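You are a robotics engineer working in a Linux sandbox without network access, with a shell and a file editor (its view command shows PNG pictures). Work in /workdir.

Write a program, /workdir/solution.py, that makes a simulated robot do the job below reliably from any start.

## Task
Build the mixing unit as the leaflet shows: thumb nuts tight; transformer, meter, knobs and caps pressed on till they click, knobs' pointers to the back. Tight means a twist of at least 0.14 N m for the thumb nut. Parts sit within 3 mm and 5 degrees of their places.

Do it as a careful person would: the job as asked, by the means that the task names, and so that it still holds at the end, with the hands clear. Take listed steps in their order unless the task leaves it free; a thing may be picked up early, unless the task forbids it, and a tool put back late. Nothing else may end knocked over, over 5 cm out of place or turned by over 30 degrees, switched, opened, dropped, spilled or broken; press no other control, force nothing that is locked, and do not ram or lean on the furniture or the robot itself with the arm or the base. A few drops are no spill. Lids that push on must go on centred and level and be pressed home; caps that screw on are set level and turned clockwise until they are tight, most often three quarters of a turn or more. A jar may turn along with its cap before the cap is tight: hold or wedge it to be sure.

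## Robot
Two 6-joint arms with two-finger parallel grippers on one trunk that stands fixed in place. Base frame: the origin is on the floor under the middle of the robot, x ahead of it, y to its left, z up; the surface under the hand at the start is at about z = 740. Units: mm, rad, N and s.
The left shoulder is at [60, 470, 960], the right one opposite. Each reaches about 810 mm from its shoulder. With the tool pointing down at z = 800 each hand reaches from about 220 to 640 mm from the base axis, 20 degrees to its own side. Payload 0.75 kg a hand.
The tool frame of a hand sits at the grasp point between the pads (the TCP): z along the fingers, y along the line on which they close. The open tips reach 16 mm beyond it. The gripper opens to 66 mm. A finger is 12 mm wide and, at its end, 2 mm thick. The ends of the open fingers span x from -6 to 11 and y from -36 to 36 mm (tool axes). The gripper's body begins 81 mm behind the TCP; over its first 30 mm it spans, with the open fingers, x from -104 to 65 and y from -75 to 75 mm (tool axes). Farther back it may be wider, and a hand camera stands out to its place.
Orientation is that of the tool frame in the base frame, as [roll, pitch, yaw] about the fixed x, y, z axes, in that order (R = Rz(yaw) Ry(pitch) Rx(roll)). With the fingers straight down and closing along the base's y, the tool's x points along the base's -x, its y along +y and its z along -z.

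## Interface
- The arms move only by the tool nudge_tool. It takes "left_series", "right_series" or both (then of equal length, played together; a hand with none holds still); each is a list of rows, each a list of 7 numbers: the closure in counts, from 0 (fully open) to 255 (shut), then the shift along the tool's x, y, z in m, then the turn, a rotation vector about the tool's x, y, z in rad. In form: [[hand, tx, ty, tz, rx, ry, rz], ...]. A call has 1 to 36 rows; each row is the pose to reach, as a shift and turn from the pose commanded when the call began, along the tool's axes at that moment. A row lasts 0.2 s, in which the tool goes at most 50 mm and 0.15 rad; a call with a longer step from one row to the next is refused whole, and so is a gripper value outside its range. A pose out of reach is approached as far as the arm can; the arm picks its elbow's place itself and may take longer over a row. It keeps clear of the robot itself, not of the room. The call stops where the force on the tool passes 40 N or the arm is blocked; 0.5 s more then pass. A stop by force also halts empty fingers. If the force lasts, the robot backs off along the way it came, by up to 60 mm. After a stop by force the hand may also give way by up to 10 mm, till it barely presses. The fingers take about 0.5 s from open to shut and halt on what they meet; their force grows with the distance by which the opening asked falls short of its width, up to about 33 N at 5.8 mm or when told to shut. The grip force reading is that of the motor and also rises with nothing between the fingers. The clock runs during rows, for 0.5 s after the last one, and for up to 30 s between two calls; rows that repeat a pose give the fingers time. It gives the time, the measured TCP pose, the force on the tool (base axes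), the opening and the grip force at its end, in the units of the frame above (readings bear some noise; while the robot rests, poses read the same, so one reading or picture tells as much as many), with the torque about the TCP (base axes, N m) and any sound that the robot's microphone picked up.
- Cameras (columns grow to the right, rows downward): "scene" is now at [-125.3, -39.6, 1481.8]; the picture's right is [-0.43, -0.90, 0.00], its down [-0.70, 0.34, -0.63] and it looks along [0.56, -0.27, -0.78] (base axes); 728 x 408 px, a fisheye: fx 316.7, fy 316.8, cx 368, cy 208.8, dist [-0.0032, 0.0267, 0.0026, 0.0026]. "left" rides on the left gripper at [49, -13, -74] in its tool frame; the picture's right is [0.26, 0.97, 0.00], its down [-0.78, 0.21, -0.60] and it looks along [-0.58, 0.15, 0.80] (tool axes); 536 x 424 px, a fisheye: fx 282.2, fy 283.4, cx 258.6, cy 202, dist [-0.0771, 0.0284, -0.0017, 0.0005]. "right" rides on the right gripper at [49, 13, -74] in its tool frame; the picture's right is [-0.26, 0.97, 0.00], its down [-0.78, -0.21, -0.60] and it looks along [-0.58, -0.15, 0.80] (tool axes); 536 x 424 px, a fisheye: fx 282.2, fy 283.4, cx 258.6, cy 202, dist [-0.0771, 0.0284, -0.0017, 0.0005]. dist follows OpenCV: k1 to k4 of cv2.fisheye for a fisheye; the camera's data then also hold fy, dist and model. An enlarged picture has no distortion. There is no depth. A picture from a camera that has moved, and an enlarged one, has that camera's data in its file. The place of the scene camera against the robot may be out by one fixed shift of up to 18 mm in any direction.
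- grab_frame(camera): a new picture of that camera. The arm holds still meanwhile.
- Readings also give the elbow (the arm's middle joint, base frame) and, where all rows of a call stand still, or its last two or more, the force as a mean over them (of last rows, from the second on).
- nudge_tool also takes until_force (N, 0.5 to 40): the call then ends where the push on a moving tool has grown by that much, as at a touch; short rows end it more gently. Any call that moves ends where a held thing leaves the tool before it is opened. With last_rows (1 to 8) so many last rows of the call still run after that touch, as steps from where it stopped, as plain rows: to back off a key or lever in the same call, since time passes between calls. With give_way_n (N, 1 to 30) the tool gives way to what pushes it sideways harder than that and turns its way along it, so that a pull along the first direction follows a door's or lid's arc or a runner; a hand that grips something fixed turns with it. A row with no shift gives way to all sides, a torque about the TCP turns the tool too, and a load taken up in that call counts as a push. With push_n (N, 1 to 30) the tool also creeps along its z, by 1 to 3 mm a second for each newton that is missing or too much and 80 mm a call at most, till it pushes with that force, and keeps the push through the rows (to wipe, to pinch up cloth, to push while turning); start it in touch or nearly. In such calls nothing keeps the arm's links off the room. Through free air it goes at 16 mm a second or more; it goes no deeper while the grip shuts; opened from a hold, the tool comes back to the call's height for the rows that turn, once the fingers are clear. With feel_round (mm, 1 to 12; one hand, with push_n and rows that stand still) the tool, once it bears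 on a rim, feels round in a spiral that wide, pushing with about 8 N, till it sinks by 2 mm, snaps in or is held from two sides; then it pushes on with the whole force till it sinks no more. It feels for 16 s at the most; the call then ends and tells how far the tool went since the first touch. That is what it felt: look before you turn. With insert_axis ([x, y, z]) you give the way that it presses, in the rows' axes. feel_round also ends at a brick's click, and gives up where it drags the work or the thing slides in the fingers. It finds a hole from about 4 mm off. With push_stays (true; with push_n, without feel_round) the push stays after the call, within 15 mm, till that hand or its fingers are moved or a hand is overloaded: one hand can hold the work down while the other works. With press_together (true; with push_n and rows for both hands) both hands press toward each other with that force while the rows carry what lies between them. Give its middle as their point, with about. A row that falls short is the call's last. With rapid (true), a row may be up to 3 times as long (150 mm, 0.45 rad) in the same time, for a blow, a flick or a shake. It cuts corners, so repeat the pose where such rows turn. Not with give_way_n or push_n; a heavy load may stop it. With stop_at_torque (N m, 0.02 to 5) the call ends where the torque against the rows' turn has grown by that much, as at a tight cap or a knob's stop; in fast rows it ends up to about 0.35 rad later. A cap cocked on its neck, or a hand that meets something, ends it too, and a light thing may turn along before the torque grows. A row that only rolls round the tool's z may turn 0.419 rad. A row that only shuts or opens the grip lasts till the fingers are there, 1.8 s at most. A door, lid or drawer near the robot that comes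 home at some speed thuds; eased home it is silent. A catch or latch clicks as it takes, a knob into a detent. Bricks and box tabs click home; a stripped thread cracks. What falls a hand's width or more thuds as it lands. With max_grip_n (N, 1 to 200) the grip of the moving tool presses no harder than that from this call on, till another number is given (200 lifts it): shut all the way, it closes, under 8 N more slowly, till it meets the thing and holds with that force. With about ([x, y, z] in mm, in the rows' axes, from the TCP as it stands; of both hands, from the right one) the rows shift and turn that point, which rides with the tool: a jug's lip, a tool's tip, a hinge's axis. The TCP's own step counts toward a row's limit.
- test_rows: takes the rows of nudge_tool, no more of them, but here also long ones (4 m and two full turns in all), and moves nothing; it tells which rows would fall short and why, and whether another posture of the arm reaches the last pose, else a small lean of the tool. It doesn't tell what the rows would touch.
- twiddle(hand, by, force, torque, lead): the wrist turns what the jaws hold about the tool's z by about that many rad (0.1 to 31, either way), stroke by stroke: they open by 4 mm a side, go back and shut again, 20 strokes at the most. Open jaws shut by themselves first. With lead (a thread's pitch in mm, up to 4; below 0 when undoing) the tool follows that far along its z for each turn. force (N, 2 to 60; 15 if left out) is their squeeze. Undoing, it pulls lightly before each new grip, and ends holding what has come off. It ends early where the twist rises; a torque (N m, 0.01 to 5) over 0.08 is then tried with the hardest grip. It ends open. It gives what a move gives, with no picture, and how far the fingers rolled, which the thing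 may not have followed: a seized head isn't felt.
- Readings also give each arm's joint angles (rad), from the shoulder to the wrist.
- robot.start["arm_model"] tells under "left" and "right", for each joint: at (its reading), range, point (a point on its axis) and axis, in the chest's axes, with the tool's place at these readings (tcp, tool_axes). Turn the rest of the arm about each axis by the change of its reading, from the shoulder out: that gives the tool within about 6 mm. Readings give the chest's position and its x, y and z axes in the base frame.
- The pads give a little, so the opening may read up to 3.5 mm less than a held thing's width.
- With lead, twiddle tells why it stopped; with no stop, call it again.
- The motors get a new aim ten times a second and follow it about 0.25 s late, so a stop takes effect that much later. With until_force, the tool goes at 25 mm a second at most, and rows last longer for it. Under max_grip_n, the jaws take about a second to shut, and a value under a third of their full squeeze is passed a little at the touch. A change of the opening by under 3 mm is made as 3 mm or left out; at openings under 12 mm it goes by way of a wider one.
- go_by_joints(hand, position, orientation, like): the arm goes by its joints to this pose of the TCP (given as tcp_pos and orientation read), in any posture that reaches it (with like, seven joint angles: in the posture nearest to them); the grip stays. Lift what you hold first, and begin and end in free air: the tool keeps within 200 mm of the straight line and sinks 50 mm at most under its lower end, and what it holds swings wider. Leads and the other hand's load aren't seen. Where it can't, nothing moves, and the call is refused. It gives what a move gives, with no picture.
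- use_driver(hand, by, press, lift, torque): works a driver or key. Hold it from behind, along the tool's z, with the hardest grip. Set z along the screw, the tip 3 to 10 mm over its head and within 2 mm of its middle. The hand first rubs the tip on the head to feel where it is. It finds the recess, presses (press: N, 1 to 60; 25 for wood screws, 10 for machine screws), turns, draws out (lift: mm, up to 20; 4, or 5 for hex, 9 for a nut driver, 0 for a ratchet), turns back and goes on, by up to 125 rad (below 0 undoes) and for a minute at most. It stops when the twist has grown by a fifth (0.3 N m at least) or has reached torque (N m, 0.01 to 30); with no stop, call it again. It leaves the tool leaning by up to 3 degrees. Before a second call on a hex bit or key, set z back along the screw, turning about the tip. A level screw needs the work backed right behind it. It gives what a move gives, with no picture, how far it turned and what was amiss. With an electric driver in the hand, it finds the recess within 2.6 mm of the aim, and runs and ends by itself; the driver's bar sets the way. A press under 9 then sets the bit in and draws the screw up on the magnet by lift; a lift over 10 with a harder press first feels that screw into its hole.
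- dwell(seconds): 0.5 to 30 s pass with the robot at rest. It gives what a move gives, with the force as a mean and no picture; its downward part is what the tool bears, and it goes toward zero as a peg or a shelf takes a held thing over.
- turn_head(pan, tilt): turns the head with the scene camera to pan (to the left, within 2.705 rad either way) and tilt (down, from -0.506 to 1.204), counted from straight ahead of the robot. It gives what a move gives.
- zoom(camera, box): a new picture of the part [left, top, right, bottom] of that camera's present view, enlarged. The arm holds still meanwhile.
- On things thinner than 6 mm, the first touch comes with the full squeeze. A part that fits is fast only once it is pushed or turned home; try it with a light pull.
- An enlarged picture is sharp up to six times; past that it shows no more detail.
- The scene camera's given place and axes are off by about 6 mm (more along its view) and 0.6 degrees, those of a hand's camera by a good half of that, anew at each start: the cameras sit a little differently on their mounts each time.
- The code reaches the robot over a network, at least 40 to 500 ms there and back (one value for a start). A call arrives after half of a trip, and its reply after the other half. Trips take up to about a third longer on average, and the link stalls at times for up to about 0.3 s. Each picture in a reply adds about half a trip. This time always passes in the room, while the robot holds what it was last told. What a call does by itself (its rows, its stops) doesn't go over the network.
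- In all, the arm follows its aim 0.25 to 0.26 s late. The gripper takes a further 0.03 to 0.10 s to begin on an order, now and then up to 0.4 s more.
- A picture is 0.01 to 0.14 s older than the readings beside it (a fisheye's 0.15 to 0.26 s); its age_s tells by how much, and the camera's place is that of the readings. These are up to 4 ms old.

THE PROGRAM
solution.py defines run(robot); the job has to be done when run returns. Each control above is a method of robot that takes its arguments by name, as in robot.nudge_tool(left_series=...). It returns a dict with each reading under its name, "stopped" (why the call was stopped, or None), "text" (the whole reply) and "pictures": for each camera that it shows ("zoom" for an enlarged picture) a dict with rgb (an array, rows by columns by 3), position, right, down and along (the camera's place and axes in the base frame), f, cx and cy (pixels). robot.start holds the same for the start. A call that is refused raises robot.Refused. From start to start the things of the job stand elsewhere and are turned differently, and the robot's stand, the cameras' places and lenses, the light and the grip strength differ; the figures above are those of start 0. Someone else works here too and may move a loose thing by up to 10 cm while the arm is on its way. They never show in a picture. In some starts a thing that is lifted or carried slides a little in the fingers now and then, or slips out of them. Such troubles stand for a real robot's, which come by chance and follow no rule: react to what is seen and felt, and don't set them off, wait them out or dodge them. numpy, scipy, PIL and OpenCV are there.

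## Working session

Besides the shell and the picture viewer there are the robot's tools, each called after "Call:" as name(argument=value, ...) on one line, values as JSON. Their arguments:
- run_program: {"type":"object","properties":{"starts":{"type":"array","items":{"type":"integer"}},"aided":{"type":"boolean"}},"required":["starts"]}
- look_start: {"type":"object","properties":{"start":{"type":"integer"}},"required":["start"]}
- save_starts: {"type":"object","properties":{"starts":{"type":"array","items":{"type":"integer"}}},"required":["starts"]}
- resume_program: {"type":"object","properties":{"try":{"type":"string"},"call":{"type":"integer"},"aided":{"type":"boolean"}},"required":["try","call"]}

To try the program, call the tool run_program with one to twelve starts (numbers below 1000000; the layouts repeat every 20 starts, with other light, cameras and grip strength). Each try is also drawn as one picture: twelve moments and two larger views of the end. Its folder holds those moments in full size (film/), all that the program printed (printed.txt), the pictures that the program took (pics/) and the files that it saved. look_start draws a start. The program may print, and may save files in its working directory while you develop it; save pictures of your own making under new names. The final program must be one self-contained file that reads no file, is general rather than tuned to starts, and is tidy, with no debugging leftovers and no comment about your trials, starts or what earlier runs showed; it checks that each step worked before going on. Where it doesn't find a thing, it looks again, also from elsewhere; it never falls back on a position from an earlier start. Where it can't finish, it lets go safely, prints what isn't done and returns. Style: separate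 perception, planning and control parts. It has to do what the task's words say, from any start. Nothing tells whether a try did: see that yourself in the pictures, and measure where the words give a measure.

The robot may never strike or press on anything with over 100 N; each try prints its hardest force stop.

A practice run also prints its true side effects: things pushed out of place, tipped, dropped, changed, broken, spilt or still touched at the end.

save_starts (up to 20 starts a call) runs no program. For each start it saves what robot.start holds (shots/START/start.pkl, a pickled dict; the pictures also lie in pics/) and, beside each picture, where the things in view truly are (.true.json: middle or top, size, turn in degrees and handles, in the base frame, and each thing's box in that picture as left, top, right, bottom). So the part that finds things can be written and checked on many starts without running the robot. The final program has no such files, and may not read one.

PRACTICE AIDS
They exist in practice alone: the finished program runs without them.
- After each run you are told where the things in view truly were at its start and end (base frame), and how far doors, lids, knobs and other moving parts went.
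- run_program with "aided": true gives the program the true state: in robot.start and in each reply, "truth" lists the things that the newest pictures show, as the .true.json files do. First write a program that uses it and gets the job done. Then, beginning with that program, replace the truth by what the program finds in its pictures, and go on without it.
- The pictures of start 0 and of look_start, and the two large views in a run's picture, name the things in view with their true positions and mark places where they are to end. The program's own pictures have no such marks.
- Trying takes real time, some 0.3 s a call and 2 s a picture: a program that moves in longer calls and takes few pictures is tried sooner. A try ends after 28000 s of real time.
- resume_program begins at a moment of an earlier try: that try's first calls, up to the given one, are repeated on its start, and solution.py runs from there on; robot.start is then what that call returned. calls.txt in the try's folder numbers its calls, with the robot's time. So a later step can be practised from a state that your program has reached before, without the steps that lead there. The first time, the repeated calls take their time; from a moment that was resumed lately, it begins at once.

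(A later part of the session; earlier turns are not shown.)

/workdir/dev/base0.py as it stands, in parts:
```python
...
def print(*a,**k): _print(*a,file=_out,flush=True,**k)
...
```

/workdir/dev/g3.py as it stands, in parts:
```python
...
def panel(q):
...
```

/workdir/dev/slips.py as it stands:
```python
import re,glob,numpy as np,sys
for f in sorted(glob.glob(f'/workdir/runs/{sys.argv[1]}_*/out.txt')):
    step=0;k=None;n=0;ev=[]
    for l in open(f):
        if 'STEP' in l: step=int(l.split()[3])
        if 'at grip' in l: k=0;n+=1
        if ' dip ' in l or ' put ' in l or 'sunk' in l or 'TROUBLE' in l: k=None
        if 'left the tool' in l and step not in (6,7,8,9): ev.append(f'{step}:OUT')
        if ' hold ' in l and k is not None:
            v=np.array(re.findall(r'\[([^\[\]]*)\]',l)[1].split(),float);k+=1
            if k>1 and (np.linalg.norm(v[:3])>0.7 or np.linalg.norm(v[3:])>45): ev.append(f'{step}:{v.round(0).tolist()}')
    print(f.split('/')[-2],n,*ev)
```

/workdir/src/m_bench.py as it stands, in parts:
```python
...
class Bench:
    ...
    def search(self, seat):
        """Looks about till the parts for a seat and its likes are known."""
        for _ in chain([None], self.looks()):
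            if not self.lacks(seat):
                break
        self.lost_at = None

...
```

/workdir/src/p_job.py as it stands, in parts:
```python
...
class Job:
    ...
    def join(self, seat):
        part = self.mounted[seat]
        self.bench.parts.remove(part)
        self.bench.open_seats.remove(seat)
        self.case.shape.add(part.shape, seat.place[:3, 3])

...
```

```bash
cd /workdir; for d in runs/04[2358]_start*; do echo -n "$(basename $d) "; python3 - "$d" <<'EOF'
import sys,re
t=open(sys.argv[1]+'/out.txt').read()
m=re.search(r'STEP 5 (?:the )?panel(.*?)(STEP 6|END)',t,re.S)
if not m: print('no panel'); sys.exit()
s=m.group(1)
holds=re.findall(r'hold ([\d.]+) \[([^\]]*)\] ([\d.]+)',s)
tr=re.findall(r'TROUBLE (.*)',s)
print(m.group(2),len(holds),holds[0][2] if holds else '', ' '.join(','.join(str(round(float(x))) for x in h[1].split()[3:]) for h in holds[:7]),[x[:18] for x in tr][:2], 'OUT' if 'left the tool' in s else '')
EOF
done
```

```text
042_start201 STEP 6 6 8.5 31,34,0 0,2,-2 0,8,-6 0,1,-1 0,6,0 4,-10,5 [] 
042_start203 STEP 6 6 8.2 12,27,-25 -1,2,-2 0,6,-5 1,1,-1 -1,1,2 4,-5,2 [] 
042_start204 STEP 6 6 8.6 27,38,-6 0,5,-4 -2,10,-8 1,1,0 3,10,7 3,-16,2 [] 
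042_start206 no panel
042_start207 STEP 6 6 8.5 45,50,19 5,3,12 -2,8,-3 -1,1,0 1,9,4 0,-15,-4 [] 
042_start208 STEP 6 6 8.8 69,26,32 3,3,5 1,3,3 -1,1,0 1,1,8 -6,-7,4 [] 
042_start209 STEP 6 6 9.0 74,46,59 0,10,1 -2,12,-1 0,1,-1 2,10,2 8,-23,-1 [] 
042_start210 STEP 6 6 8.4 14,17,-17 -1,3,-2 2,4,-3 -1,2,-1 1,7,-2 0,-9,5 [] 
042_start213 STEP 6 7 8.4 23,24,-8 60,83,103 -9,18,-11 -4,12,-7 -2,2,-2 -12,13,-1 0,-13,2 ['the hand was stopp'] OUT
042_start214 STEP 6 6 8.4 10,46,-30 0,1,-1 -1,8,-6 0,1,-1 2,-1,4 -1,-8,0 [] 
043_start220 STEP 6 6 8.8 75,36,50 1,4,1 1,7,-1 -2,2,1 4,1,10 -4,-6,-2 [] 
043_start222 no panel
043_start225 no panel
043_start226 STEP 6 6 8.4 21,43,-6 -1,5,-4 -3,11,-9 0,1,0 -1,4,-2 3,-5,5 [] 
043_start231 no panel
043_start232 STEP 6 6 8.8 62,23,43 2,3,-1 1,4,1 0,1,1 4,3,11 4,-3,1 [] 
043_start235 STEP 6 6 8.4 14,38,-15 1,1,-2 1,5,-4 0,1,-1 -1,3,-2 -2,-6,4 [] 
043_start236 STEP 6 6 9.1 78,18,45 2,4,0 6,6,7 2,1,5 -2,9,7 4,-13,5 [] 
043_start237 STEP 6 15 9.0 61,35,16 3,1,4 2,4,2 0,0,1 -4,7,1 2,3,-1 0,2,0 ['the panel has turn'] OUT
043_start238 STEP 6 6 8.2 11,31,-28 0,2,-1 1,5,-3 0,2,-1 -1,14,6 -2,-22,-1 [] 
043_start239 no panel
045_start222 END 19 7.5 40,284,91 41,156,49 26,57,2 2,6,1 -3,10,-6 0,0,0 -6,-2,7 ['the hand was stopp', 'the hand was stopp'] OUT
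045_start225 STEP 6 12 8.3 18,21,-15 0,2,-2 23,76,33 -2,6,-4 -6,18,-10 -1,1,-1 0,1,-1 [] 
045_start231 STEP 6 12 8.2 19,26,-8 0,2,-1 1,4,-2 0,1,0 -49,55,86 -18,-56,41 26,40,0 ['the panel is not i', 'the hand was stopp'] OUT
045_start239 STEP 6 9 8.5 45,40,15 5,1,6 3,4,4 0,0,0 -1,6,-2 1,0,1 0,0,2 [] 
045_start242 STEP 6 6 8.4 23,34,-6 -2,6,-3 -1,7,-6 0,1,-1 -2,4,8 -2,-11,-1 [] 
045_start245 STEP 6 7 7.9 70,252,110 60,31,19 7,0,9 8,0,10 0,1,1 1,1,4 -3,3,8 ['the hand was stopp'] OUT
045_start246 STEP 6 12 8.4 11,38,-40 0,8,-6 -3,12,-10 0,1,-1 -20,-12,134 128,220,51 12,22,-5 ['the panel has turn'] OUT
045_start251 STEP 6 6 8.5 27,27,0 1,1,-1 3,2,0 1,0,1 4,0,4 0,-10,-1 [] 
045_start255 STEP 6 6 8.4 15,35,-22 0,3,-1 -1,5,-3 0,2,0 -1,4,-4 -3,-6,7 [] 
045_start256 STEP 6 6 8.4 16,26,-15 0,1,-2 -1,8,-4 1,0,-1 -1,6,4 10,-16,6 [] 
045_start259 STEP 6 6 8.3 18,25,-6 -1,3,-2 0,6,-4 0,2,0 0,6,0 5,-7,6 [] 
048_start262 STEP 6 6 8.1 8,-14,34 1,-2,3 5,-4,11 2,-1,2 0,0,3 0,-9,2 [] 
048_start263 STEP 6 6 8.3 4,-5,13 -1,0,1 6,-7,15 1,-1,1 0,0,8 7,-4,6 [] 
048_start264 STEP 6 9 8.1 -4,-11,30 0,0,2 5,-4,12 1,0,1 -3,-1,7 56,44,69 3,14,0 [] 
048_start265 no panel
048_start267 STEP 6 6 8.2 2,-9,29 0,0,2 5,-4,11 1,-1,2 -7,13,-4 4,-20,3 [] 
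048_start268 STEP 6 6 8.2 5,-3,16 0,0,3 3,-5,13 3,-2,2 2,-1,5 0,-9,6 [] 
048_start269 STEP 6 6 8.1 -3,-10,19 0,0,4 3,-4,9 1,0,2 2,-3,9 -1,-4,1 [] 
048_start271 STEP 6 6 8.2 -3,-11,15 0,1,2 2,-2,6 1,-1,2 3,-3,8 2,-12,4 [] 
048_start274 END 2 8.5 50,-31,84 9,-3,16 ['the hand was stopp', 'the panel is out o'] OUT
048_start275 STEP 6 6 8.1 -7,-2,13 -1,0,2 4,-3,12 1,-1,1 0,0,6 1,-10,4 [] 
048_start291 END 4 8.1 8,-15,22 2,-1,6 97,194,-104 0,413,-77 ['the panel is not i', 'the hand was stopp'] OUT
```

```bash
cd /workdir; grep -l -i "slot" dev/*.py; sed -n 195,294p src/c_things.py | grep -n -A40 "FULL_OPENING" | head -90
```

```text
60:FULL_OPENING, TAPER = 66.0, 0.099
61-
62-
63-def finger_point(side, opening, x, z, outward=0.0):
64-    """A point on or behind the inner face of a finger, in the tool's frame."""
65-    return np.array([x - 0.75 + 0.0043 * z, side * (opening / 2 + 0.14 + TAPER * (16 - z) + 0.008 * x + outward), z])
66-
67-
68-def finger_blocks(side, opening):
69-    """The corners of two convex blocks that enclose a finger."""
70-    tip = [(9.1, TIP, 0), (-1, TIP, 0), (9.1, TIP, 1.6), (-1, TIP, 1.6)]
71-    waist = [(18.3, -30, 0), (-17.6, -30, 0), (18.3, -30, 18.4), (-17.6, -30, 12)]
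72-    root = [(28, -46, 0), (28, -46, 18), (-25, -50, 0), (22, -81, 0), (22, -81, 18), (-25, -81, 0), (-25, -81, 18)]
73-    return [np.array([finger_point(side, opening, *c) for c in corners]) for corners in (tip + waist, waist + root)]
74-
75-
76-def fingers_shape(opening):
77-    s = Shape(1.0)
78-    for side in (1, -1):
79-        def at(*place):
80-            return finger_point(side, opening, *place)
81-        inward = -side * EY
82-        s.line(at(9.09, 17.97), at(-1, 17.88), facing=inward)
83-        s.line(at(-1, 17.88), at(-24.5, -50), facing=inward)
84-        s.line(at(2.82, 0.1), at(-13.8, -48), facing=inward)
85-        s.line(at(2.82, 0.1), at(9.9, -36), facing=inward)
86-        s.line(at(9.09, 17.97), at(18.3, -30), facing=inward, weight=0.3)
87-        s.line(at(9.09, 17.97, 1.57), at(15.54, -15.6, 13.35), weight=0.5)
88-    return s
89-
90-
91-def hand_shape(opening):
92-    """What the hand hides from its own camera."""
93-    s = Shape(1.0)
94-    for side in (1, -1):
95-        for corners in finger_blocks(side, opening):
96-            s.block(corners)
97-    s.box(-45, 0, -130, -72, 130, 150, edges="")
98-    return s
99-
100-
```

```bash
cd /workdir; for f in dev/e*.py; do echo "$f: $(head -1 $f | cut -c1-120)"; done
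```

```text
dev/e1.py: def run(robot):
dev/e10.py: def run(robot):
dev/e11.py: def run(robot):
dev/e12.py: def resumed(robot, name):
dev/e13.py: TRIES = 2
dev/e14.py: TRIES = 2
dev/e15.py: def tr(*names): return [(t['name'], t['centre'], t['foot_top_z'], t['yaw'], t['tilt']) for t in RB.lasttruth if any(n in
dev/e16.py: TRIES = 2
dev/e17.py: def tr(*names): return [(t['name'], t['centre'], t['foot_top_z'], t['yaw'], t['tilt']) for t in RB.lasttruth if any(n in
dev/e18.py: def wide_hold(hand):
dev/e19.py: # drop tests, chosen by the start number
dev/e2.py: def run(robot):
dev/e20.py: # resume from a checkpoint: knobs set on with a wrong pointer
dev/e21.py: # the right hand shown to the head
dev/e22.py: # panel grip variants, with a shake as a measure of the margin
dev/e23.py: def run(robot):
dev/e24.py: # edge grips for the panel, with a shake as a measure of the margin
dev/e25.py: # hook grips for the panel
dev/e3.py: def run(robot):
dev/e4.py: import os
dev/e5.py: def run(robot):
dev/e6.py: def park(arm):
dev/e7.py: def run(robot):
dev/e8.py: def run(robot):
dev/e9.py: SC = [1, 1, 1, 1e3, 1e3, 1e3]
dev/ed.py: def _path(p): return p if '/' in p else '/workdir/src/'+p+('' if p.endswith('.py') else '.py')
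```

```bash
cd /workdir; for r in 042 043 045 048; do python3 dev/slips.py $r | awk 'NF>2' | sed 's/\.0//g; s/, /,/g' | cut -c1-250; done
```

```text
042_start201 25 2:[0,-0,0,11,73,-2] 3:[-1,0,0,-15,35,-186] 10:[0,0,3,-8,4,-33] 13:[0,-0,1,-2,1,-34]
042_start203 24 8:[-0,1,0,-2,-2,0]
042_start207 21 5:[0,1,1,5,3,12] 16:[-0,0,1,-19,16,-7] 18:[0,0,1,27,-17,10]
042_start208 24 3:OUT 3:[3,1,3,27,-18,-28] 4:[0,-0,-1,13,-12,0] 6:[0,0,1,0,-1,0] 15:[1,0,1,19,4,28] 16:[-0,-0,1,-17,11,9]
042_start209 22 4:[-0,0,-1,11,-21,-0] 17:[0,-0,-1,9,2,12]
042_start210 22 7:[1,-0,2,-1,17,0]
042_start213 21 5:OUT 5:[0,-0,1,60,83,103] 8:[1,0,1,-8,7,5] 11:[0,-0,-0,-6,-5,45] 13:[-1,-0,-0,3,-54,11]
042_start214 23 2:[0,-0,-0,17,48,-7] 3:[3,0,-0,-13,-22,-190]
043_start226 23 16:[-0,-0,1,-12,24,3]
043_start235 24 16:[-0,-0,1,-17,18,-18]
043_start237 19 5:OUT 9:[1,0,2,10,-4,0] 10:[0,0,1,1,9,-61] 11:[-1,0,1,5,-25,56] 15:[-0,-0,1,-2,25,1]
045_start222 11 5:OUT 5:OUT 5:OUT 5:OUT
045_start225 24 5:[0,-0,0,23,76,33] 13:[0,-0,0,1,1,-55] 16:[0,0,-0,-8,-59,-10]
045_start231 11 5:[-1,0,1,-49,55,86] 5:OUT
045_start239 26 12:[-0,-0,1,4,-7,0] 14:OUT
045_start242 24 12:[-0,-0,0,6,-6,65] 16:[0,0,1,4,-10,-11] 17:[0,0,1,7,-3,22]
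045_start245 16 5:OUT
045_start246 23 5:[-2,1,2,-20,-12,134] 5:OUT 5:[0,-0,0,2,51,11] 10:[0,-0,0,3,2,189] 11:[1,0,2,-7,1,7]
045_start251 10 3:OUT 3:[2,0,-0,-13,-21,-157]
045_start255 14 3:OUT 3:OUT
045_start259 26 12:[-0,-0,0,20,-74,-23]
048_start262 24 10:[0,-1,-0,-0,1,-3]
048_start264 22 9:[0,1,1,3,-4,-1] 17:[-0,-0,1,-20,13,-19]
048_start265 3 2:OUT 2:[-1,0,0,-21,-43,-4]
048_start267 20 15:[0,0,-1,-5,-24,-5] 16:[-0,-0,1,-1,19,6]
048_start268 20 16:[-1,0,1,0,11,5]
048_start269 23 3:[0,0,3,4,-15,-35] 6:[1,-0,1,9,1,-2] 10:[0,0,1,10,3,10] 16:OUT
048_start271 26 2:[0,-0,0,9,66,-2] 6:[1,-0,2,3,5,-1] 9:[1,0,1,3,-7,-0]
048_start274 6 3:[1,0,-0,2,-10,-51] 5:OUT
048_start291 6 3:[1,0,-0,-3,-13,-87] 5:[2,0,-1,97,194,-104] 5:OUT
```

```bash
cd /workdir; cat dev/e24.py | head -40; grep "RESULT\|VARIANT\|TROUBLE" runs/050_start274/out.txt | cut -c1-420
```

```text
# edge grips for the panel, with a shake as a measure of the margin
def _edge(x=0, lean=0, roll=13, sink=6.0, spare=9, near=2.0):
    r = roll * DEG
    w = (4 + 13 * np.cos(r - TAPER) + 32.2 * np.sin(r - TAPER)) / np.cos(TAPER)
    z = 0.3 + 5 * abs(np.sin(lean * DEG))
    grip = Grip(np.array([x, -130 + w / 2 * np.cos(r), z + w / 2 * np.sin(r)]), 0.0, lean * DEG, w, 0)
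    grip.G = turned(grip.G, rot(EX * r), apply(grip.G, PAD))
    grip.coming = shifted(grip.G, (0, spare / 2 - near, 3.5 + spare / 2 * np.sin(r)))
    grip.sink, grip.opening = sink, w + spare
    return grip
def _leg(x=-32.5, lean=10, yaw=-7, roll=1.0, sink=6.0, z=7.5):
    grip = Grip(np.array([x, -117, z]), yaw * DEG, lean * DEG, 8.0, 0)
    grip.G = grip.coming = turned(grip.G, rot(rz(yaw * DEG) @ EX * roll * TAPER), apply(grip.G, PAD))
    grip.sink, grip.opening = sink, 19.0
    return grip
VARIANTS = [(_edge, dict(lean=10, roll=13, x=0)), (_edge, dict(lean=10, roll=18, x=0)), (_edge, dict(lean=10, roll=10, x=0)), (_edge, dict(lean=12, roll=13, x=-15)), (_edge, dict(lean=15, roll=25, x=0)),
            (_edge, dict(lean=3, roll=13, x=-10)), (_edge, dict(lean=20, roll=13, x=0)), (_leg, dict(lean=0)), (_leg, dict(lean=5))]
def run(robot):
    robot = wrapped(robot)
    job = restore('/workdir/runs/048_start274/s4.ck')
    hand, panel = job.hand, job.bench.panel
    arm = hand.arm
    home = panel.T.copy()
    for make, v in VARIANTS:
        grip = make(**v)
        down = None
        try:
            log('ROOM', v, joint_room(arm, shifted(panel.T @ grip.coming, EZ * 38)), arm_room(arm, panel.T @ grip.coming, job.bench.obstacles()))
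            T = hand.grasp(panel, grip)
            down = arm.tool
            first = hand.hold
            arm.load = (hand.hold[:3, 3], -panel.weight * EZ)
            log('VARIANT', v, 'shut', arm.opening, round(grip.width, 1), arm.reading('grasp_force'), arm.reading('contact_force'), 'off', difference(inv(panel.T) @ down @ pose(p=PAD), grip.G @ pose(p=PAD)) * SC)
            hand.glide(shifted(down, EZ * 30))
            res = []
            for amp, way in ((0, EZ), (16, EZ), (28, EZ), (25, EX), (45, EZ), (45, -EY)):
                if amp:
                    A = arm.aim
                    arm.send([shifted(A, way * amp), A, shifted(A, way * amp), A], rapid=True)
                hand.check_hold()
[323 12s] TROUBLE {'lean': 10, 'roll': 13, 'x': 0} the fingers did not close on the panel as they should
[341 37s] TROUBLE {'lean': 10, 'roll': 18, 'x': 0} the fingers did not close on the panel as they should
[358 63s] TROUBLE {'lean': 10, 'roll': 10, 'x': 0} the fingers did not close on the panel as they should
[373 81s] VARIANT {'lean': 12, 'roll': 13, 'x': -15} shut 20.0 21.1 27.3 [2.6, -2.5, -0.4] off [-1.98  2.22 -0.93  2.43  6.95  2.95]
[374 84s] TROUBLE {'lean': 12, 'roll': 13, 'x': -15} the panel has slipped out of the grip
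[396 112s] TROUBLE {'lean': 15, 'roll': 25, 'x': 0} the fingers did not close on the panel as they should
[407 129s] TROUBLE {'lean': 3, 'roll': 13, 'x': -10} the panel does not lie as it seemed to
[426 155s] TROUBLE {'lean': 20, 'roll': 13, 'x': 0} the fingers did not close on the panel as they should
[441 176s] VARIANT {'lean': 0} shut 8.1 8.0 27.7 [-2.5, 2.1, 0.9] off [ 1.31  0.05 -0.48  2.19  2.8   6.27]
[443 181s] TROUBLE {'lean': 0} the panel is not in the hand as it should be
[461 225s] VARIANT {'lean': 5} shut 7.8 8.0 27.3 [-1.4, 0.0, 1.0] off [-2.1   0.18 -4.41  2.19  9.76  0.61]
[463 230s] RESULT {'lean': 5} [(0, np.float64(0.0), [68.0, 15.0, 172.0], 8.9)]
```

```bash
cd /workdir; cat src/b_shape.py | sed -n 5,125p; sed -n 295,330p src/c_things.py; grep -n -B1 -A22 "^def arm_room\|^def finger_room" src/k_planning.py; sed -n 1,32p src/k_planning.py; cat dev/lib.py
```

```text
        self.step = step
        self.rows = np.zeros((0, 11))
        self.boxes = np.zeros((0, 6))
        self.cylinders = np.zeros((0, 5))
        self.blocks = []
        self.marks = np.zeros((0, 3, 3))
        self.bounds = np.array([[np.inf] * 3, [-np.inf] * 3])

    def _enclose(self, x, y, z0, z1, dx, dy):
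        self.bounds = np.array([np.minimum(self.bounds[0], (x - dx / 2, y - dy / 2, z0)),
                                np.maximum(self.bounds[1], (x + dx / 2, y + dy / 2, z1))])

    def _add(self, points, tangents, facing=(0, 0, 0), radius=0.0, weight=1.0):
        rows = np.zeros((len(points), 11))
        rows[:, :3], rows[:, 3:6], rows[:, 6:9], rows[:, 9], rows[:, 10] = points, tangents, facing, radius, weight
        self.rows = np.vstack([self.rows, rows])

    def line(self, a, b, **more):
        a, b = np.asarray(a, float), np.asarray(b, float)
        n = max(2, int(norm(b - a) / self.step + 0.537))
        self._add(a + (b - a) * ((np.arange(n) + 0.5) / n)[:, None], unit(b - a), **more)

    def loop(self, corners, **more):
        for a, b in zip(corners, np.roll(corners, -1, 0)):
            self.line(a, b, **more)

    def rectangle(self, x, y, z, dx, dy, **more):
        self.loop([(x + i * dx / 2, y + j * dy / 2, z) for i, j in ((1, 1), (-1, 1), (-1, -1), (1, -1))], **more)

    def circle(self, x, y, z, diameter, **more):
        n = max(10, int(np.pi * diameter / self.step + 0.537))
        a = np.arange(n) * 2 * np.pi / n
        out = np.c_[np.cos(a), np.sin(a), 0 * a]
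        self._add((x, y, z) + out * diameter / 2, np.cross(EZ, out), **more)

    def box(self, x, y, z0, z1, dx, dy, edges="tsb", **more):
        """edges: t for those of the top, s for the upright ones, b for those of the bottom."""
        self._enclose(x, y, z0, z1, dx, dy)
        self.boxes = np.vstack([self.boxes, [x, y, (z0 + z1) / 2, dx / 2, dy / 2, (z1 - z0) / 2]])
        for z in [z1] * ("t" in edges) + [z0] * ("b" in edges):
            self.rectangle(x, y, z, dx, dy, **more)
        for i, j in ((1, 1), (-1, 1), (-1, -1), (1, -1)) * ("s" in edges):
            self.line((x + i * dx / 2, y + j * dy / 2, z0), (x + i * dx / 2, y + j * dy / 2, z1), **more)

    def cylinder(self, x, y, z0, z1, diameter, edges="tsb", **more):
        self._enclose(x, y, z0, z1, diameter, diameter)
        self.cylinders = np.vstack([self.cylinders, [x, y, z0, z1, diameter / 2]])
        for z in [z1] * ("t" in edges) + [z0] * ("b" in edges):
            self.circle(x, y, z, diameter, **more)
        for side in (1, -1) * ("s" in edges):
            self.line((x, y, z0), (x, y, z1), radius=side * diameter / 2, **more)

    def mark(self, light, dark, facing):
        """Pairs of spots on a face, of which the first are the lighter."""
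        self.marks = np.vstack([self.marks, np.stack(np.broadcast_arrays(light, dark, facing), 1)])

    def block(self, corners):
        self.blocks.append(ConvexHull(corners).equations)

    def add(self, other, at):
        """Takes in another shape that stands unturned at a place."""
        x, y, z = at
        self.rows = np.vstack([self.rows, other.rows + np.r_[at, np.zeros(8)]])
        self.boxes = np.vstack([self.boxes, other.boxes + (x, y, z, 0, 0, 0)])
        self.cylinders = np.vstack([self.cylinders, other.cylinders + (x, y, z, z, 0)])
        self.bounds = np.array([np.minimum(self.bounds[0], other.bounds[0] + at),
                                np.maximum(self.bounds[1], other.bounds[1] + at)])

    def drop_covered_edges(self):
        eyes = np.array([(0, 0, 1), (1, 1, 1), (1, -1, 1), (-1, 1, 1), (-1, -1, 1)]) * 1e3
        self.rows = self.rows[~np.all([self.hides(self.edge_points(eye), eye) for eye in eyes], 0)]

    def hides(self, points, eye, margin=-0.2):
        """Which of the lines from the points to the eye pass through the shape, grown by the margin."""
        d = eye - points
        d = np.where(np.abs(d) < 1e-6, 1e-6, d)
        hidden = np.zeros(len(points), bool)
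        if len(self.boxes):
            offset = (self.boxes[:, :3] - points[:, None]) / d[:, None]
            half = np.abs((self.boxes[:, 3:] + margin) / d[:, None])
            hidden |= (np.maximum((offset - half).max(2), 0) < np.minimum((offset + half).min(2), 1)).any(1)
        if len(self.cylinders):
            c = self.cylinders
            offset = c[:, :2] - points[:, None, :2]
            dd = (d[:, :2] ** 2).sum(1)[:, None]
            mid = (offset * d[:, None, :2]).sum(2) / dd
            half2 = mid ** 2 - ((offset ** 2).sum(2) - (c[:, 4] + margin) ** 2) / dd
            half = np.sqrt(np.maximum(half2, 0))
            za, zb = ((z - points[:, 2:]) / d[:, 2:] for z in (c[:, 2] - margin, c[:, 3] + margin))
            enter = np.maximum(np.maximum(mid - half, np.minimum(za, zb)), 0)
            hidden |= (enter < np.minimum(np.minimum(mid + half, np.maximum(za, zb)), 1)).any(1)
        for faces in self.blocks:
            rate = d @ faces[:, :3].T
            t = (margin - points @ faces[:, :3].T - faces[:, 3]) / np.where(np.abs(rate) < 1e-9, 1e-9, rate)
            enter, leave = np.where(rate < 0, t, 0).max(1), np.where(rate >= 0, t, 1).min(1)
            hidden |= np.maximum(enter, 0) < np.minimum(leave, 1)
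        return hidden

    def distance(self, points):
        """Distance of each point from the boxes and cylinders; it is negative inside them."""
        b, c = self.boxes, self.cylinders
        P = points[:, None]
        beyond_box = np.abs(P - b[:, :3]) - b[:, 3:]
        beyond_cylinder = np.dstack([np.linalg.norm(P[..., :2] - c[:, :2], axis=2) - c[:, 4],
                                     np.maximum(c[:, 2] - P[..., 2], P[..., 2] - c[:, 3])])
        return np.hstack([np.linalg.norm(np.maximum(d, 0), axis=2) + np.minimum(d.max(2), 0)
                          for d in (beyond_box, beyond_cylinder)]).min(1)

    def edge_points(self, eye):
        """All edge points, with the outlines of cylinders placed as seen from the eye."""
        points, radius = self.rows[:, :3], self.rows[:, 9:10]
        to_eye = (eye - points) * (1, 1, 0)
        c = np.clip(np.abs(radius) / (np.linalg.norm(to_eye, axis=1, keepdims=True) + 1e-9), 0, 1)
        u = unit(to_eye)
        return points + np.abs(radius) * c * u + radius * np.sqrt(1 - c * c) * np.cross(EZ, u)


42-
43:def arm_room(arm, T, obstacles, near=30.0):
44-    """The room left round the body of the hand and the forearm when the tool is at T."""
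45-    elbow, wrist = arm.linkage.frames(arm.linkage.inverse(T))[0][2:4]
46-    links = np.vstack([np.linspace(elbow, wrist, 13), np.linspace(wrist, apply(T, (0, 0, -125)), 4)])
47-    return min(distance_to(obstacles, apply(T, HAND_SKIN), near), distance_to(obstacles, links, near + 38) - 38)
48-
49-
50-def arm_blockers(arm):
51-    """Rough shapes for what an arm hides from the head."""
52-    joints, _, T = arm.linkage.frames(arm.joints)
53-    chain = [joints[0] - EZ * 150, joints[0], joints[2], joints[3], apply(T, (0, 0, -90))]
54-    blockers = [(hand_shape(arm.opening), arm.tool, -4.0)]
55-    for a, b in zip(chain, chain[1:]):
56-        link = Shape(1e3)
57-        link.cylinder(0, 0, -40, norm(b - a) + 40, 105)
58-        blockers.append((link, pose(turn_onto(EZ, b - a), a), 0.0))
59-    return blockers
60-
61-
62:def finger_room(T, opening, obstacles, near=30.0):
63-    return distance_to(obstacles, apply(T, finger_points(opening)), near)
64-
65-
66-def joint_room(arm, T):
67-    """How far, in rad, a pose is from the ends of the joints' ranges; negative where it is out of reach."""
68-    T = shifted(T, arm.linkage.shoulder - arm.shoulder)
69-    spare = WRIST_REACH - norm(arm.linkage.wrist_offset(T))
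70-    if spare < 0:
71-        return spare
72-    q = arm.linkage.inverse(T)
73-    return min((q - JOINT_RANGE[:, 0] - JOINT_MARGIN).min(), (JOINT_RANGE[:, 1] - q - JOINT_MARGIN).min(),
74-               q[4] - 0.3, 1.7 - abs(q[3]))
75-
76-
77-def is_free(arm, T, opening, obstacles, room):
78-    return (joint_room(arm, T) > 0 and arm_room(arm, T, obstacles, room) >= room
79-            and finger_room(T, opening, obstacles, room) >= room)
80-
81-
82-def free_turn(arm, T, centre, sense, obstacles):
83-    """How far the hand can turn about the upright through a point; sense is 1 for clockwise and -1 for the other way."""
84-    def is_blocked(P):
# =====================================================================================
# Planning: what an arm can reach without touching anything, and the way there
# =====================================================================================

WRIST_REACH = 596.0
CRUISE_HEIGHT, CRUISE_ROOM = 890.0, 24.0
JOINT_MARGIN = np.array([0.1, 0.04, 0.1, 0.1, 0.1, 0.15])


def finger_skin():
    """Rows of x, z and outward distance that cover a finger."""
    rows = []
    for z in np.linspace(TIP, -70, 22):
        front = np.interp(z, (-81, -46, -30, TIP), (22, 28, 18.3, 9.1))
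        back = np.interp(z, (-81, -50, TIP), (-36, -25, -1))
        thick = np.interp(z, (-42, -30, TIP), (22, 18.4, 1.6))
        rows += [(x, z, outward) for x in np.linspace(back, front, 3 if z > 0 else 6) for outward in (0, thick)]
    return np.array(rows)


FINGER_SKIN = finger_skin()
RAIL = grid([-26, 0, 26], np.linspace(-76, 76, 11), [-73, -103])
BRACKET = grid(np.linspace(-121, -40, 6), [-26, 0, 26], [-93, -116, -140])
CAMERA = grid([45, 65], [-27, 0, 27], [-68, -97])
HAND_SKIN = np.vstack([RAIL, BRACKET, CAMERA])


def finger_points(opening):
    return np.hstack([finger_point(side, opening, *FINGER_SKIN.T) for side in (1, -1)]).T


def distance_to(obstacles, points, near=60.0):
import pickle,sys,os,time,json
sys.path.insert(0,"/workdir/dev")
import glob
for _f in sorted(glob.glob('/workdir/src/*.py')):
    exec(compile(open(_f).read(),_f,'exec'))
np.set_printoptions(precision=2,suppress=True,linewidth=170)
from mont import mont
def camof(p):
    R=np.c_[p['right'],p['down'],p['along']];u,_,v=np.linalg.svd(R);return pose(u@v,p['position'])
def overlay(p,items,scale=1,box=None):
    im=cv2.resize(np.ascontiguousarray(p.rgb[...,::-1]),None,fx=scale,fy=scale,interpolation=cv2.INTER_CUBIC)
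    for k,(shape,T) in enumerate(items):
        o=Outline(shape,T,p,3000)
        for u in (o.pixels+.5)*scale-.5: cv2.circle(im,(int(u[0]*16),int(u[1]*16)),10,[(255,0,255),(0,255,255),(255,255,0)][k%3],-1,cv2.LINE_AA,4)
    return im
def paramfit(build,par,free,obs,iters=6,reach=(6,4,3,3,3,3)):
    """obs: list of [T,[pictures]] ; joint fit of the shape's numbers and the poses"""
    par=dict(par)
    for it in range(iters):
        S=build(par);Ss=[build({**par,k:par[k]+1e-3}) for k in free];n=len(free)
        H=np.eye(n+6*len(obs))*1e-3;b=np.zeros(len(H));sc=[]
        for i,(T,pics) in enumerate(obs):
            for p in pics:
                o=Outline(S,T,p,3000)
                if not len(o.index): continue
                o.find_edges(reach[it]);e,w=o.misfit(T,max(1.6,reach[it]*.7));eye=apply(inv(T),p.camera[:3,3]);sc.append(w.mean())
                Jp=np.stack([((p.project(apply(T,s.edge_points(eye)[o.index]))-o.pixels)*o.normals).sum(1)*1e3 if len(s.rows)==len(S.rows) else 0*e for s in Ss],1)
                J=np.c_[Jp,o.jacobian(T,T[:3,3])];ix=np.r_[:n,n+6*i:n+6*i+6]
                H[np.ix_(ix,ix)]+=J.T@(J*w[:,None]);b[ix]+=J.T@(w*e)
        H[:n,:n]+=np.eye(n)*.5
        d=np.linalg.solve(H,b)
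        for k,v in zip(free,d): par[k]+=v
        for i,ob in enumerate(obs):
            s=d[n+6*i:n+6*i+6];ob[0]=shifted(turned(ob[0],rot(s[3:]),ob[0][:3,3]),s[:3])
    sg=np.sqrt(np.diag(np.linalg.inv(H)))[:n]*.5
    print(' '.join(f'{k}={par[k]:.2f}({s:.2f})' for k,s in zip(free,sg)));print('scores',np.array(sc))
    return par
def unplain(d): return Picture(d,d['camera'])

SC = np.array([1, 1, 1, 1e3, 1e3, 1e3])
def log(*a): print(*a)
def snap(*a): pass
class NoRobot:
    class Refused(Exception): pass
def load(path):
    d={k:v for k,v in globals().items() if isinstance(v,type) or k.isupper()}; d['ROBOT']=NoRobot()
    class U(pickle.Unpickler):
        def persistent_load(s,k): return d[k]
    return U(open('/workdir/runs/'+path,'rb')).load()[1]
def lean(T): return round(angle_between(T[:3,2],-EZ)/DEG)
def shot(hand, run, n):
    """the wide picture of call n (pics numbering) and the zoom after it, in the frame of the work"""
    from PIL import Image
    out=[]
    for k,name in ((n,hand.name),(n+1,'zoom')):
        f=f'/workdir/runs/{run}/pics/{k:03d}_{name}'
        if not os.path.exists(f+'.json'): continue
        d=json.load(open(f+'.json')); d['rgb']=np.asarray(Image.open(f+'.png').convert('RGB'))
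        if not out:
            hand.arm.read=given_pose(d)@inv(hand.camera.given_mount); hand.camera.correction=hand.arm.tool@hand.camera.mount@inv(given_pose(d)); hand.camera.blockers=[(hand_shape(20),hand.arm.tool,1.0)]
        out.append(hand.camera._picture(d))
    return out
class Replay:
    """hands out the pictures of a run in order"""
    Refused=NoRobot.Refused
    def __init__(s,run,first=1):
        from PIL import Image
        s.start=pickle.load(open('/workdir/shots/1/start.pkl','rb')); s.files=[f for f in sorted(glob.glob(f'/workdir/runs/{run}/pics/*.json'),key=lambda f:int(f.split('/')[-1].split('_')[0])) if int(f.split('/')[-1].split('_')[0])>=first and 'true' not in f]
    def next(s,name):
        from PIL import Image
        f=s.files.pop(0); assert f.endswith(name+'.json'),f
        d=json.load(open(f)); d['rgb']=np.asarray(Image.open(f[:-4]+'png').convert('RGB')); return {'pictures':{name:d}}
    def grab_frame(s,camera): return s.next(camera)
    def zoom(s,camera,box): return s.next('zoom')
_maps={}
def picno(run,call):
    if run not in _maps:
        calls=[int(l.split()[0]) for l in open(f'/workdir/runs/{run}/calls.txt') if l.split()[-1] in ('grab_frame','zoom')]
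        pics=sorted({int(f.split('/')[-1].split('_')[0]) for f in glob.glob(f'/workdir/runs/{run}/pics/*.png')}-{0})
        _maps[run]=dict(zip(calls[::-1],pics[::-1]))
    return _maps[run][call]
def close(hand,run,call,opening=45):
    """wide and zoom of the zoom call"""
    out=shot(hand,run,picno(run,call-1))
    for p in out: p.blockers=[(hand_shape(opening),hand.arm.tool,1.0)]
    return out
Arm.failed_grips=[]; Fixture.askew=False; Fixture.home=None
```

```bash
cd /workdir; ls runs/051_start274/pics | sed -n 1,400p | grep png | tr '\n' ' ' | cut -c1-900; grep -v "settle\|withheld\|parts \[" runs/051_start274/out.txt | cut -c1-200 | sed -n 1,45p
```

```text
352_zoom.png 356_right.png 362_right.png 365_right.png 367_right.png 374_scene.png 375_zoom.png 376_zoom.png 377_zoom.png 378_zoom.png 382_right.png 387_right.png 390_right.png 392_right.png 399_scene.png 400_zoom.png 401_zoom.png 402_zoom.png 403_zoom.png 407_right.png 412_right.png 415_right.png 417_right.png 419_right.png 422_right.png 424_right.png 426_right.png 427_right.png 436_right.png 440_right.png 443_right.png 445_right.png 452_scene.png 453_zoom.png 454_zoom.png 455_zoom.png 456_zoom.png 460_right.png 464_right.png 467_right.png 469_right.png 476_scene.png 477_zoom.png 478_zoom.png 479_zoom.png 480_zoom.png 484_right.png 490_right.png 493_right.png 495_right.png 497_right.png 499_right.png 501_right.png 504_right.png 505_right.png 
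[312 0s] ROOM {'tilt': 47} 0.28730263540594886 0.18684026751037278 10.046684073360325
[316 4s]     sight panel [0.85] 77 [-0.37 -0.22 -0.36 -7.07  0.28  1.  ]
[321 7s] IN [-1.4   0.89 -2.18  2.66  6.14 -0.54] [0.4, 0.2, 0.0]
[324 10s] VARIANT {'tilt': 47} shut 0.7 28.0 [-1.6, -0.1, -2.0] off [-1.39 -1.89 -1.39  0.92 12.21  4.52]
[325 13s]     hold 0.79 [ -1.23  -2.07   0.97 -31.95  -4.14   5.34] 0.7 28.0
[327 18s]     hold 0.56 [ -0.58  -2.4   -0.95  -8.1   11.18 -52.87] 0.4 28.0
[327 18s] TROUBLE {'tilt': 47} the panel is not in the hand as it should be
[337 31s]    refound case 0.83 [ 0.43 -0.21 -0.01  0.04 -0.03 -1.32]
[337 31s]    refound panel 0.98 [ 0.35 -7.27 -0.01  0.09 -0.05 -3.12]
[337 37s] ROOM {'tilt': 44} 0.2986614321101763 0.19232400491854232 15.642306918319832
[341 42s]     sight panel [0.87] 80 [-0.51 -0.16 -0.08 -5.81 -0.58  3.48]
[345 44s] IN [-0.4  -0.56 -1.99 -2.61 -0.51 -1.03] [2.8, -0.9, -1.0]
[348 47s] VARIANT {'tilt': 44} shut 0.7 27.7 [-1.2, -0.8, 0.2] off [-2.21 -3.02 -1.95 -2.2   9.44 -1.97]
[349 49s]     hold 0.75 [  0.28  -1.88   0.6  -28.23  10.07   4.51] 0.7 27.7
[351 55s]     hold 0.58 [ 0.02 -1.05  4.61 67.11  8.17 -7.16] 1.1 28.1
[351 55s] TROUBLE {'tilt': 44} the panel is not in the hand as it should be
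[361 67s]    refound case 0.83 [ 0.01  0.01 -0.01  0.04 -0.03  0.01]
[361 68s]    refound panel 0.98 [ 0.66 -6.24 -0.01  0.08 -0.05 -9.21]
[361 73s] ROOM {'tilt': 50} 0.26165536063586997 0.16256961486628455 4.474172031072726
[365 78s]     sight panel [0.88] 67 [-0.22 -0.16  0.11 -6.2   0.28  1.89]
[369 81s] IN [-1.26 -0.19 -1.44 -1.47  4.34 -0.72] [-0.6, 0.4, -0.7]
[372 85s] VARIANT {'tilt': 50} shut 0.4 28.1 [3.1, -0.4, 0.7] off [-1.14 -2.05 -1.78 -5.13 11.46  4.36]
[373 88s]     hold 0.74 [ -0.99  -2.22   1.31 -36.67  -2.7    7.36] 0.4 28.1
[375 93s]     hold 0.64 [  0.5   -2.12   0.95  81.67  42.15 -32.08] 0.4 28.8
[377 95s]     hold 0.85 [ -0.31  -1.31  -1.61  35.42 -28.77  20.86] 0.4 28.4
[379 97s]     hold 0.78 [ 0.17 -0.07 -0.45 -7.36 -5.03 12.96] 0.4 28.4
[381 99s]     hold 0.83 [ 0.02 -0.03  0.21 10.2   7.01 -8.74] 0.0 28.3
[384 101s]     hold 0.8 [-0.01 -0.09 -0.18 -3.26 -3.85  4.78] 0.4 28.4
[384 101s] RESULT {'tilt': 50} [(0, [1.6, 6.9, 10.9], [-39.4, -2.7, -0.4], 0.4), (28, [1.3, 5.8, 9.5], [-37.4, -0.7, 0.2], 0.4), (25, [1.4, 5.6, 9.0], [-37.8, -0.2, 0.8], 0.4), (45, [1.4, 5.7, 9.3], [
[389 109s] ROOM {'tilt': 47, 'deeper': 2.0} 0.2882845727411207 0.1873338714945693 8.827495386155988
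[393 111s]     sight panel [0.85] 69 [ 1.16  0.36 -0.05 -6.38 -1.62  7.21]
[396 113s] IN [-0.14  0.91 -0.49 -0.2   1.18  0.22] [4.0, -0.7, -1.1]
[399 116s] VARIANT {'tilt': 47, 'deeper': 2.0} shut 0.7 27.9 [0.8, -1.2, -1.8] off [-1.11 -1.95 -0.79 -4.75  6.34  6.36]
[400 119s]     hold 0.79 [  0.04  -2.13   2.57 -34.4    7.2    5.94] 0.7 27.9
[402 124s]     hold 0.52 [  0.44  -0.88   3.49  65.04  28.3  -16.04] 0.4 28.0
[402 124s] TROUBLE {'tilt': 47, 'deeper': 2.0} the panel is not in the hand as it should be
[412 134s]    refound case 0.83 [ 0.03 -0.01 -0.01  0.04 -0.03 -0.08]
[412 134s]    refound panel 0.98 [  1.07 -10.59  -0.01   0.08  -0.04 -20.37]
[412 140s] ROOM {'tilt': 47, 'x': -12} 0.31493757647182624 0.21389704777348043 10.046684073360325
[416 145s]     sight panel [0.87] 81 [-0.23 -0.18  0.06 -6.16  0.59  2.6 ]
[419 148s] IN [-0.74  1.88 -1.62  2.67  4.01  4.32] [-2.4, 1.3, -1.5]
[422 151s] VARIANT {'tilt': 47, 'x': -12} shut 1.5 28.3 [1.6, -1.4, -1.7] off [ 0.   -0.6  -0.22 -2.25  2.17  3.36]
[423 152s]     hold 0.79 [  1.73  -1.88   2.82 -30.     1.79  -4.3 ] 1.5 28.3
[425 157s]     hold 0.61 [  0.26  -2.35   1.89  82.04  40.46 -38.85] 1.1 28.0
[425 157s] TROUBLE {'tilt': 47, 'x': -12} the panel is not in the hand as it should be
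```

```bash
cd /workdir; python3 - <<'EOF'
import cv2,numpy as np
a=cv2.imread('runs/051_start274/pics/422_right.png'); 
g=lambda im:(255*(im/255.)**0.6).astype('uint8')
cv2.imwrite('/tmp/r87.png',cv2.resize(g(a),None,fx=2.2,fy=2.2,interpolation=cv2.INTER_CUBIC))
EOF
sed -n 5,200p src/d_vision.py
```

```text
FISHEYE_FIELD = 1.0
DIRECTIONS = 12
CHANCE = 0.4


class Picture:
    """One picture, with its lens and the pose of its camera in the frame of the work in hand."""

    def __init__(self, data, camera):
        self.rgb = np.asarray(data["rgb"])
        self.size = np.array(self.rgb.shape[1::-1])
        self.f = np.array([data["f"], data.get("fy", data["f"])], float)
        self.centre = np.array([data["cx"], data["cy"]], float)
        self.dist = np.asarray(data["dist"], float) if data.get("model") == "fisheye" else None
        self.camera = camera
        self.blockers = []
        self.tone = cv2.GaussianBlur(self.rgb.astype(np.float32), (0, 0), 0.9)
        self.even = np.sqrt(self.tone + 10) * 20
        slope = np.linalg.norm(self.even[::4, 2::4] - self.even[::4, :-2:4], axis=2) / 2
        self.grain = max(0.8, float(np.median(slope)))

    @cached_property
    def crests(self):
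        """For each direction of an edge, how near each pixel is to the crest of one, 0 to 255."""
        offsets = np.dstack(np.meshgrid(*[np.arange(-4.0, 5)] * 2))
        strengths, windows, layers = [], [], []
        for normal in np.arange(DIRECTIONS) * np.pi / DIRECTIONS:
            across, along = np.moveaxis(offsets @ rz(normal)[:2, :2], 2, 0)
            kernel = across * np.exp(-across ** 2 / 1.0 - along ** 2 / 10)
            slope = cv2.filter2D(self.even, -1, kernel / (kernel * across).sum())
            strengths.append(np.sqrt(cv2.transform(slope * slope, np.ones((1, 3)))))
            windows.append(np.uint8((np.abs(along) < 0.6) & (np.abs(across) < 1.6)))
        strongest = reduce(np.maximum, strengths)
        for strength, window in zip(strengths, windows):
            crest = (strength > 0.92 * cv2.dilate(strength, window)) & (strength > 0.85 * strongest)
            sureness = crest * np.sqrt(np.clip((strength / self.grain - 1.5) / 10, 0, 1))
            layers.append(np.uint8(255 * cv2.GaussianBlur(cv2.dilate(sureness, np.ones((3, 3))), (0, 0), 1.2) + 0.5))
        return np.array(layers)

    def _bend(self, theta):
        t2 = theta * theta
        k = self.dist
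        return 1 + t2 * (k[0] + t2 * (k[1] + t2 * (k[2] + t2 * k[3])))

    def project(self, points):
        P = (np.asarray(points, float) - self.camera[:3, 3]) @ self.camera[:3, :3]
        if self.dist is None:
            return self.centre + self.f * P[..., :2] / np.maximum(P[..., 2:], 1e-3)
        r = np.linalg.norm(P[..., :2], axis=-1, keepdims=True) + 1e-9
        theta = np.minimum(np.arctan2(r, P[..., 2:]), 1.6)
        return self.centre + self.f * P[..., :2] / r * theta * self._bend(theta)

    def rays(self, pixels):
        a = (np.asarray(pixels, float) - self.centre) / self.f
        if self.dist is None:
            d = unit(np.concatenate([a, np.ones_like(a[..., :1])], -1))
        else:
            bent = np.linalg.norm(a, axis=-1, keepdims=True) + 1e-9
            theta = bent
            for _ in range(10):
                theta = bent / self._bend(theta)
            d = np.concatenate([a / bent * np.sin(theta), np.cos(theta)], -1)
        return d @ self.camera[:3, :3].T

    def inside(self, pixels, margin=3):
        ok = ((pixels > margin) & (pixels < self.size - 1 - margin)).all(-1)
        if self.dist is not None:
            ok &= np.linalg.norm((pixels - self.centre) / self.f, axis=-1) < FISHEYE_FIELD
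        return ok

    def sample(self, pixels, image=None):
        image = self.tone if image is None else image
        flat = np.asarray(pixels, np.float32).reshape(-1, 2)
        width = 1024
        padded = np.zeros((-(-len(flat) // width) * width, 2), np.float32)
        padded[:len(flat)] = flat
        if not len(flat):
            return np.zeros((*np.shape(pixels)[:-1], 3), np.float32)
        out = cv2.remap(image, padded.reshape(-1, width, 2), None, cv2.INTER_LINEAR,
                        borderMode=cv2.BORDER_REPLICATE)
        return out.reshape(-1, 3)[:len(flat)].reshape(*np.shape(pixels)[:-1], 3).astype(np.float32)

    def in_frame(self, T):
        """The same picture for work in the frame of a thing that is at T."""
        other = copy.copy(self)
        other.camera = inv(T) @ self.camera
        other.blockers = [(shape, inv(T) @ at, margin) for shape, at, margin in self.blockers]
        return other

    def sees(self, points):
        """Which points are in the frame and not behind one of the picture's blockers."""
        ok = self.inside(self.project(points))
        for shape, T, margin in self.blockers:
            back = inv(T)
            ok[ok] = ~shape.hides(apply(back, points[ok]), apply(back, self.camera[:3, 3]), margin)
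        return ok


class Cutout(Picture):
    """The surroundings of a point in a picture, redrawn without distortion at so many pixels a mm."""

    def __init__(self, source, point, width, scale):
        eye, axes = source.camera[:3, 3], source.camera[:3, :3]
        scale = min(scale, 1.6 * source.f[0] / norm(point - eye))
        n, f = int(width * scale), scale * norm(point - eye)
        camera = pose(turn_onto(axes[:, 2], point - eye) @ axes, eye)
        steps = (np.arange(2 * n) / 2 - 0.25 - n / 2) / f
        pixels = source.project(apply(camera, np.dstack([*np.meshgrid(steps, steps), np.ones((2 * n, 2 * n))])))
        fine = cv2.remap(source.rgb, pixels.astype(np.float32), None, cv2.INTER_LINEAR, borderMode=cv2.BORDER_REPLICATE)
        super().__init__(dict(rgb=cv2.resize(fine, (n, n), interpolation=cv2.INTER_AREA), f=f, cx=n / 2, cy=n / 2), camera)
        self.source, self.scale = source, scale

    def sees(self, points):
        return self.inside(self.project(points)) & self.source.sees(points)


class Outline:
    """The edge points of a shape that one picture should show when the shape is at a pose."""

    def __init__(self, shape, T, picture, most=700):
        eye = apply(inv(T), picture.camera[:3, 3])
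        points = shape.edge_points(eye)
        facing = shape.rows[:, 6:9]
        ok = ~facing.any(1) | ((unit(eye - points) * facing).sum(1) > 0.1)
        ok[ok] = picture.sees(apply(T, points[ok]))
        index = np.flatnonzero(ok)
        if len(index) > 2 * most:
            index = index[np.linspace(0, len(index) - 1, 2 * most).astype(int)]
        self.index = index[~shape.hides(points[index], eye)]
        self.points = points[self.index]
        self.weights = shape.rows[self.index, 10]
        self.picture = picture
        self.pixels = picture.project(apply(T, self.points))
        ahead = picture.project(apply(T, self.points + 0.1 * shape.rows[self.index, 3:6]))
        self.along = unit(ahead - self.pixels)
        self.lengths = shape.step * np.linalg.norm(np.cross(unit(self.points - eye), shape.rows[self.index, 3:6]), axis=1)
        self.normals = self.along[:, ::-1] * (1, -1)

    def find_edges(self, reach, keep=3):
        """Looks across the outline for edges: their offsets in pixels and how sure each is, 0 to 1."""
        s = np.arange(-reach - 3, reach + 4, dtype=float)
        across = self.pixels[:, None] + s[:, None] * self.normals[:, None]
        profile = sum(self.picture.sample(across + k * self.along[:, None]) for k in (-2, 0, 2)) / 3
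        slopes = (profile[:, 2:] - profile[:, :-2]) / 2
        slope = np.linalg.norm(slopes, axis=2) + 1e-6
        left, mid, right = slope[:, 1:-3], slope[:, 2:-2], slope[:, 3:-1]
        sharpness = np.clip(3.2 - 4 * np.minimum(slope[:, :-4], slope[:, 4:]) / mid, 0.15, 1)
        strength = np.linalg.norm(slopes[:, 2:-2] * 10 / np.sqrt(profile[:, 3:-3] + 10), axis=2)
        strength *= (mid > left) & (mid >= right) & (strength > 0.25 * strength.max(1, keepdims=True))
        offset = s[3:-3] + np.clip((left - right) / (2 * (left - 2 * mid + right) - 1e-6), -0.5, 0.5)
        best = np.argsort(-strength, 1)[:, :keep]
        self.offsets = np.take_along_axis(offset, best, 1)
        self.sureness = np.take_along_axis(sharpness * np.clip((strength / self.picture.grain - 1.5) / 3, 0, 1), best, 1)

    def misfit(self, T, scale):
        """Distance from each point to the edge that suits it best, and its robust weight."""
        moved = ((self.picture.project(apply(T, self.points)) - self.pixels) * self.normals).sum(1)
        errors = self.offsets - moved[:, None]
        merit = self.sureness * np.maximum(0, 1 - (errors / scale) ** 2) ** 2
        pick = (np.arange(len(moved)), merit.argmax(1))
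        return errors[pick], merit[pick]

    def jacobian(self, T, pivot):
        P = apply(T, self.points)
        here = self.picture.project(P)
        G = np.stack([((self.picture.project(P + 0.01 * e) - here) * self.normals).sum(1) * 100
                      for e in np.eye(3)], 1)
        return np.c_[G, np.cross(P - pivot, G)]

    def shift_scores(self, shifts):
        """How well the outline lies on edges of its own direction when slid about in the picture."""
        layer = np.round(np.arctan2(*self.normals.T[::-1]) / np.pi * DIRECTIONS).astype(int) % DIRECTIONS
        x, y = (np.clip(np.round(self.pixels[:, i] + shifts[:, i, None]).astype(int), 0, self.picture.size[i] - 1)
                for i in (0, 1))
        return (self.picture.crests[layer, y, x] / 255 - CHANCE) @ (self.weights * self.lengths)


class Fit:
    """A fitted pose, the share of its outline that lies on edges, and its standard errors."""

    def __init__(self, T, score, count, covariance):
        self.T, self.score, self.count, self.covariance = T, score, count, covariance
        self.sigma = np.sqrt(np.diag(covariance))


def fit_edges(shape, T, pictures, sigma, reaches=(12, 7, 4, 3), pivot=None, prior=None, most=700):
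    """Moves the shape till its edges lie on those of the pictures.

    sigma holds the standard errors of the prior pose: three shifts, then three turns about the pivot.
    """
    prior = T if prior is None else prior
    pivot = prior[:3, 3] if pivot is None else pivot
    anchor = apply(inv(prior), pivot)
    stiffness = np.diag(1 / np.asarray(sigma, float) ** 2)
    H = stiffness
```

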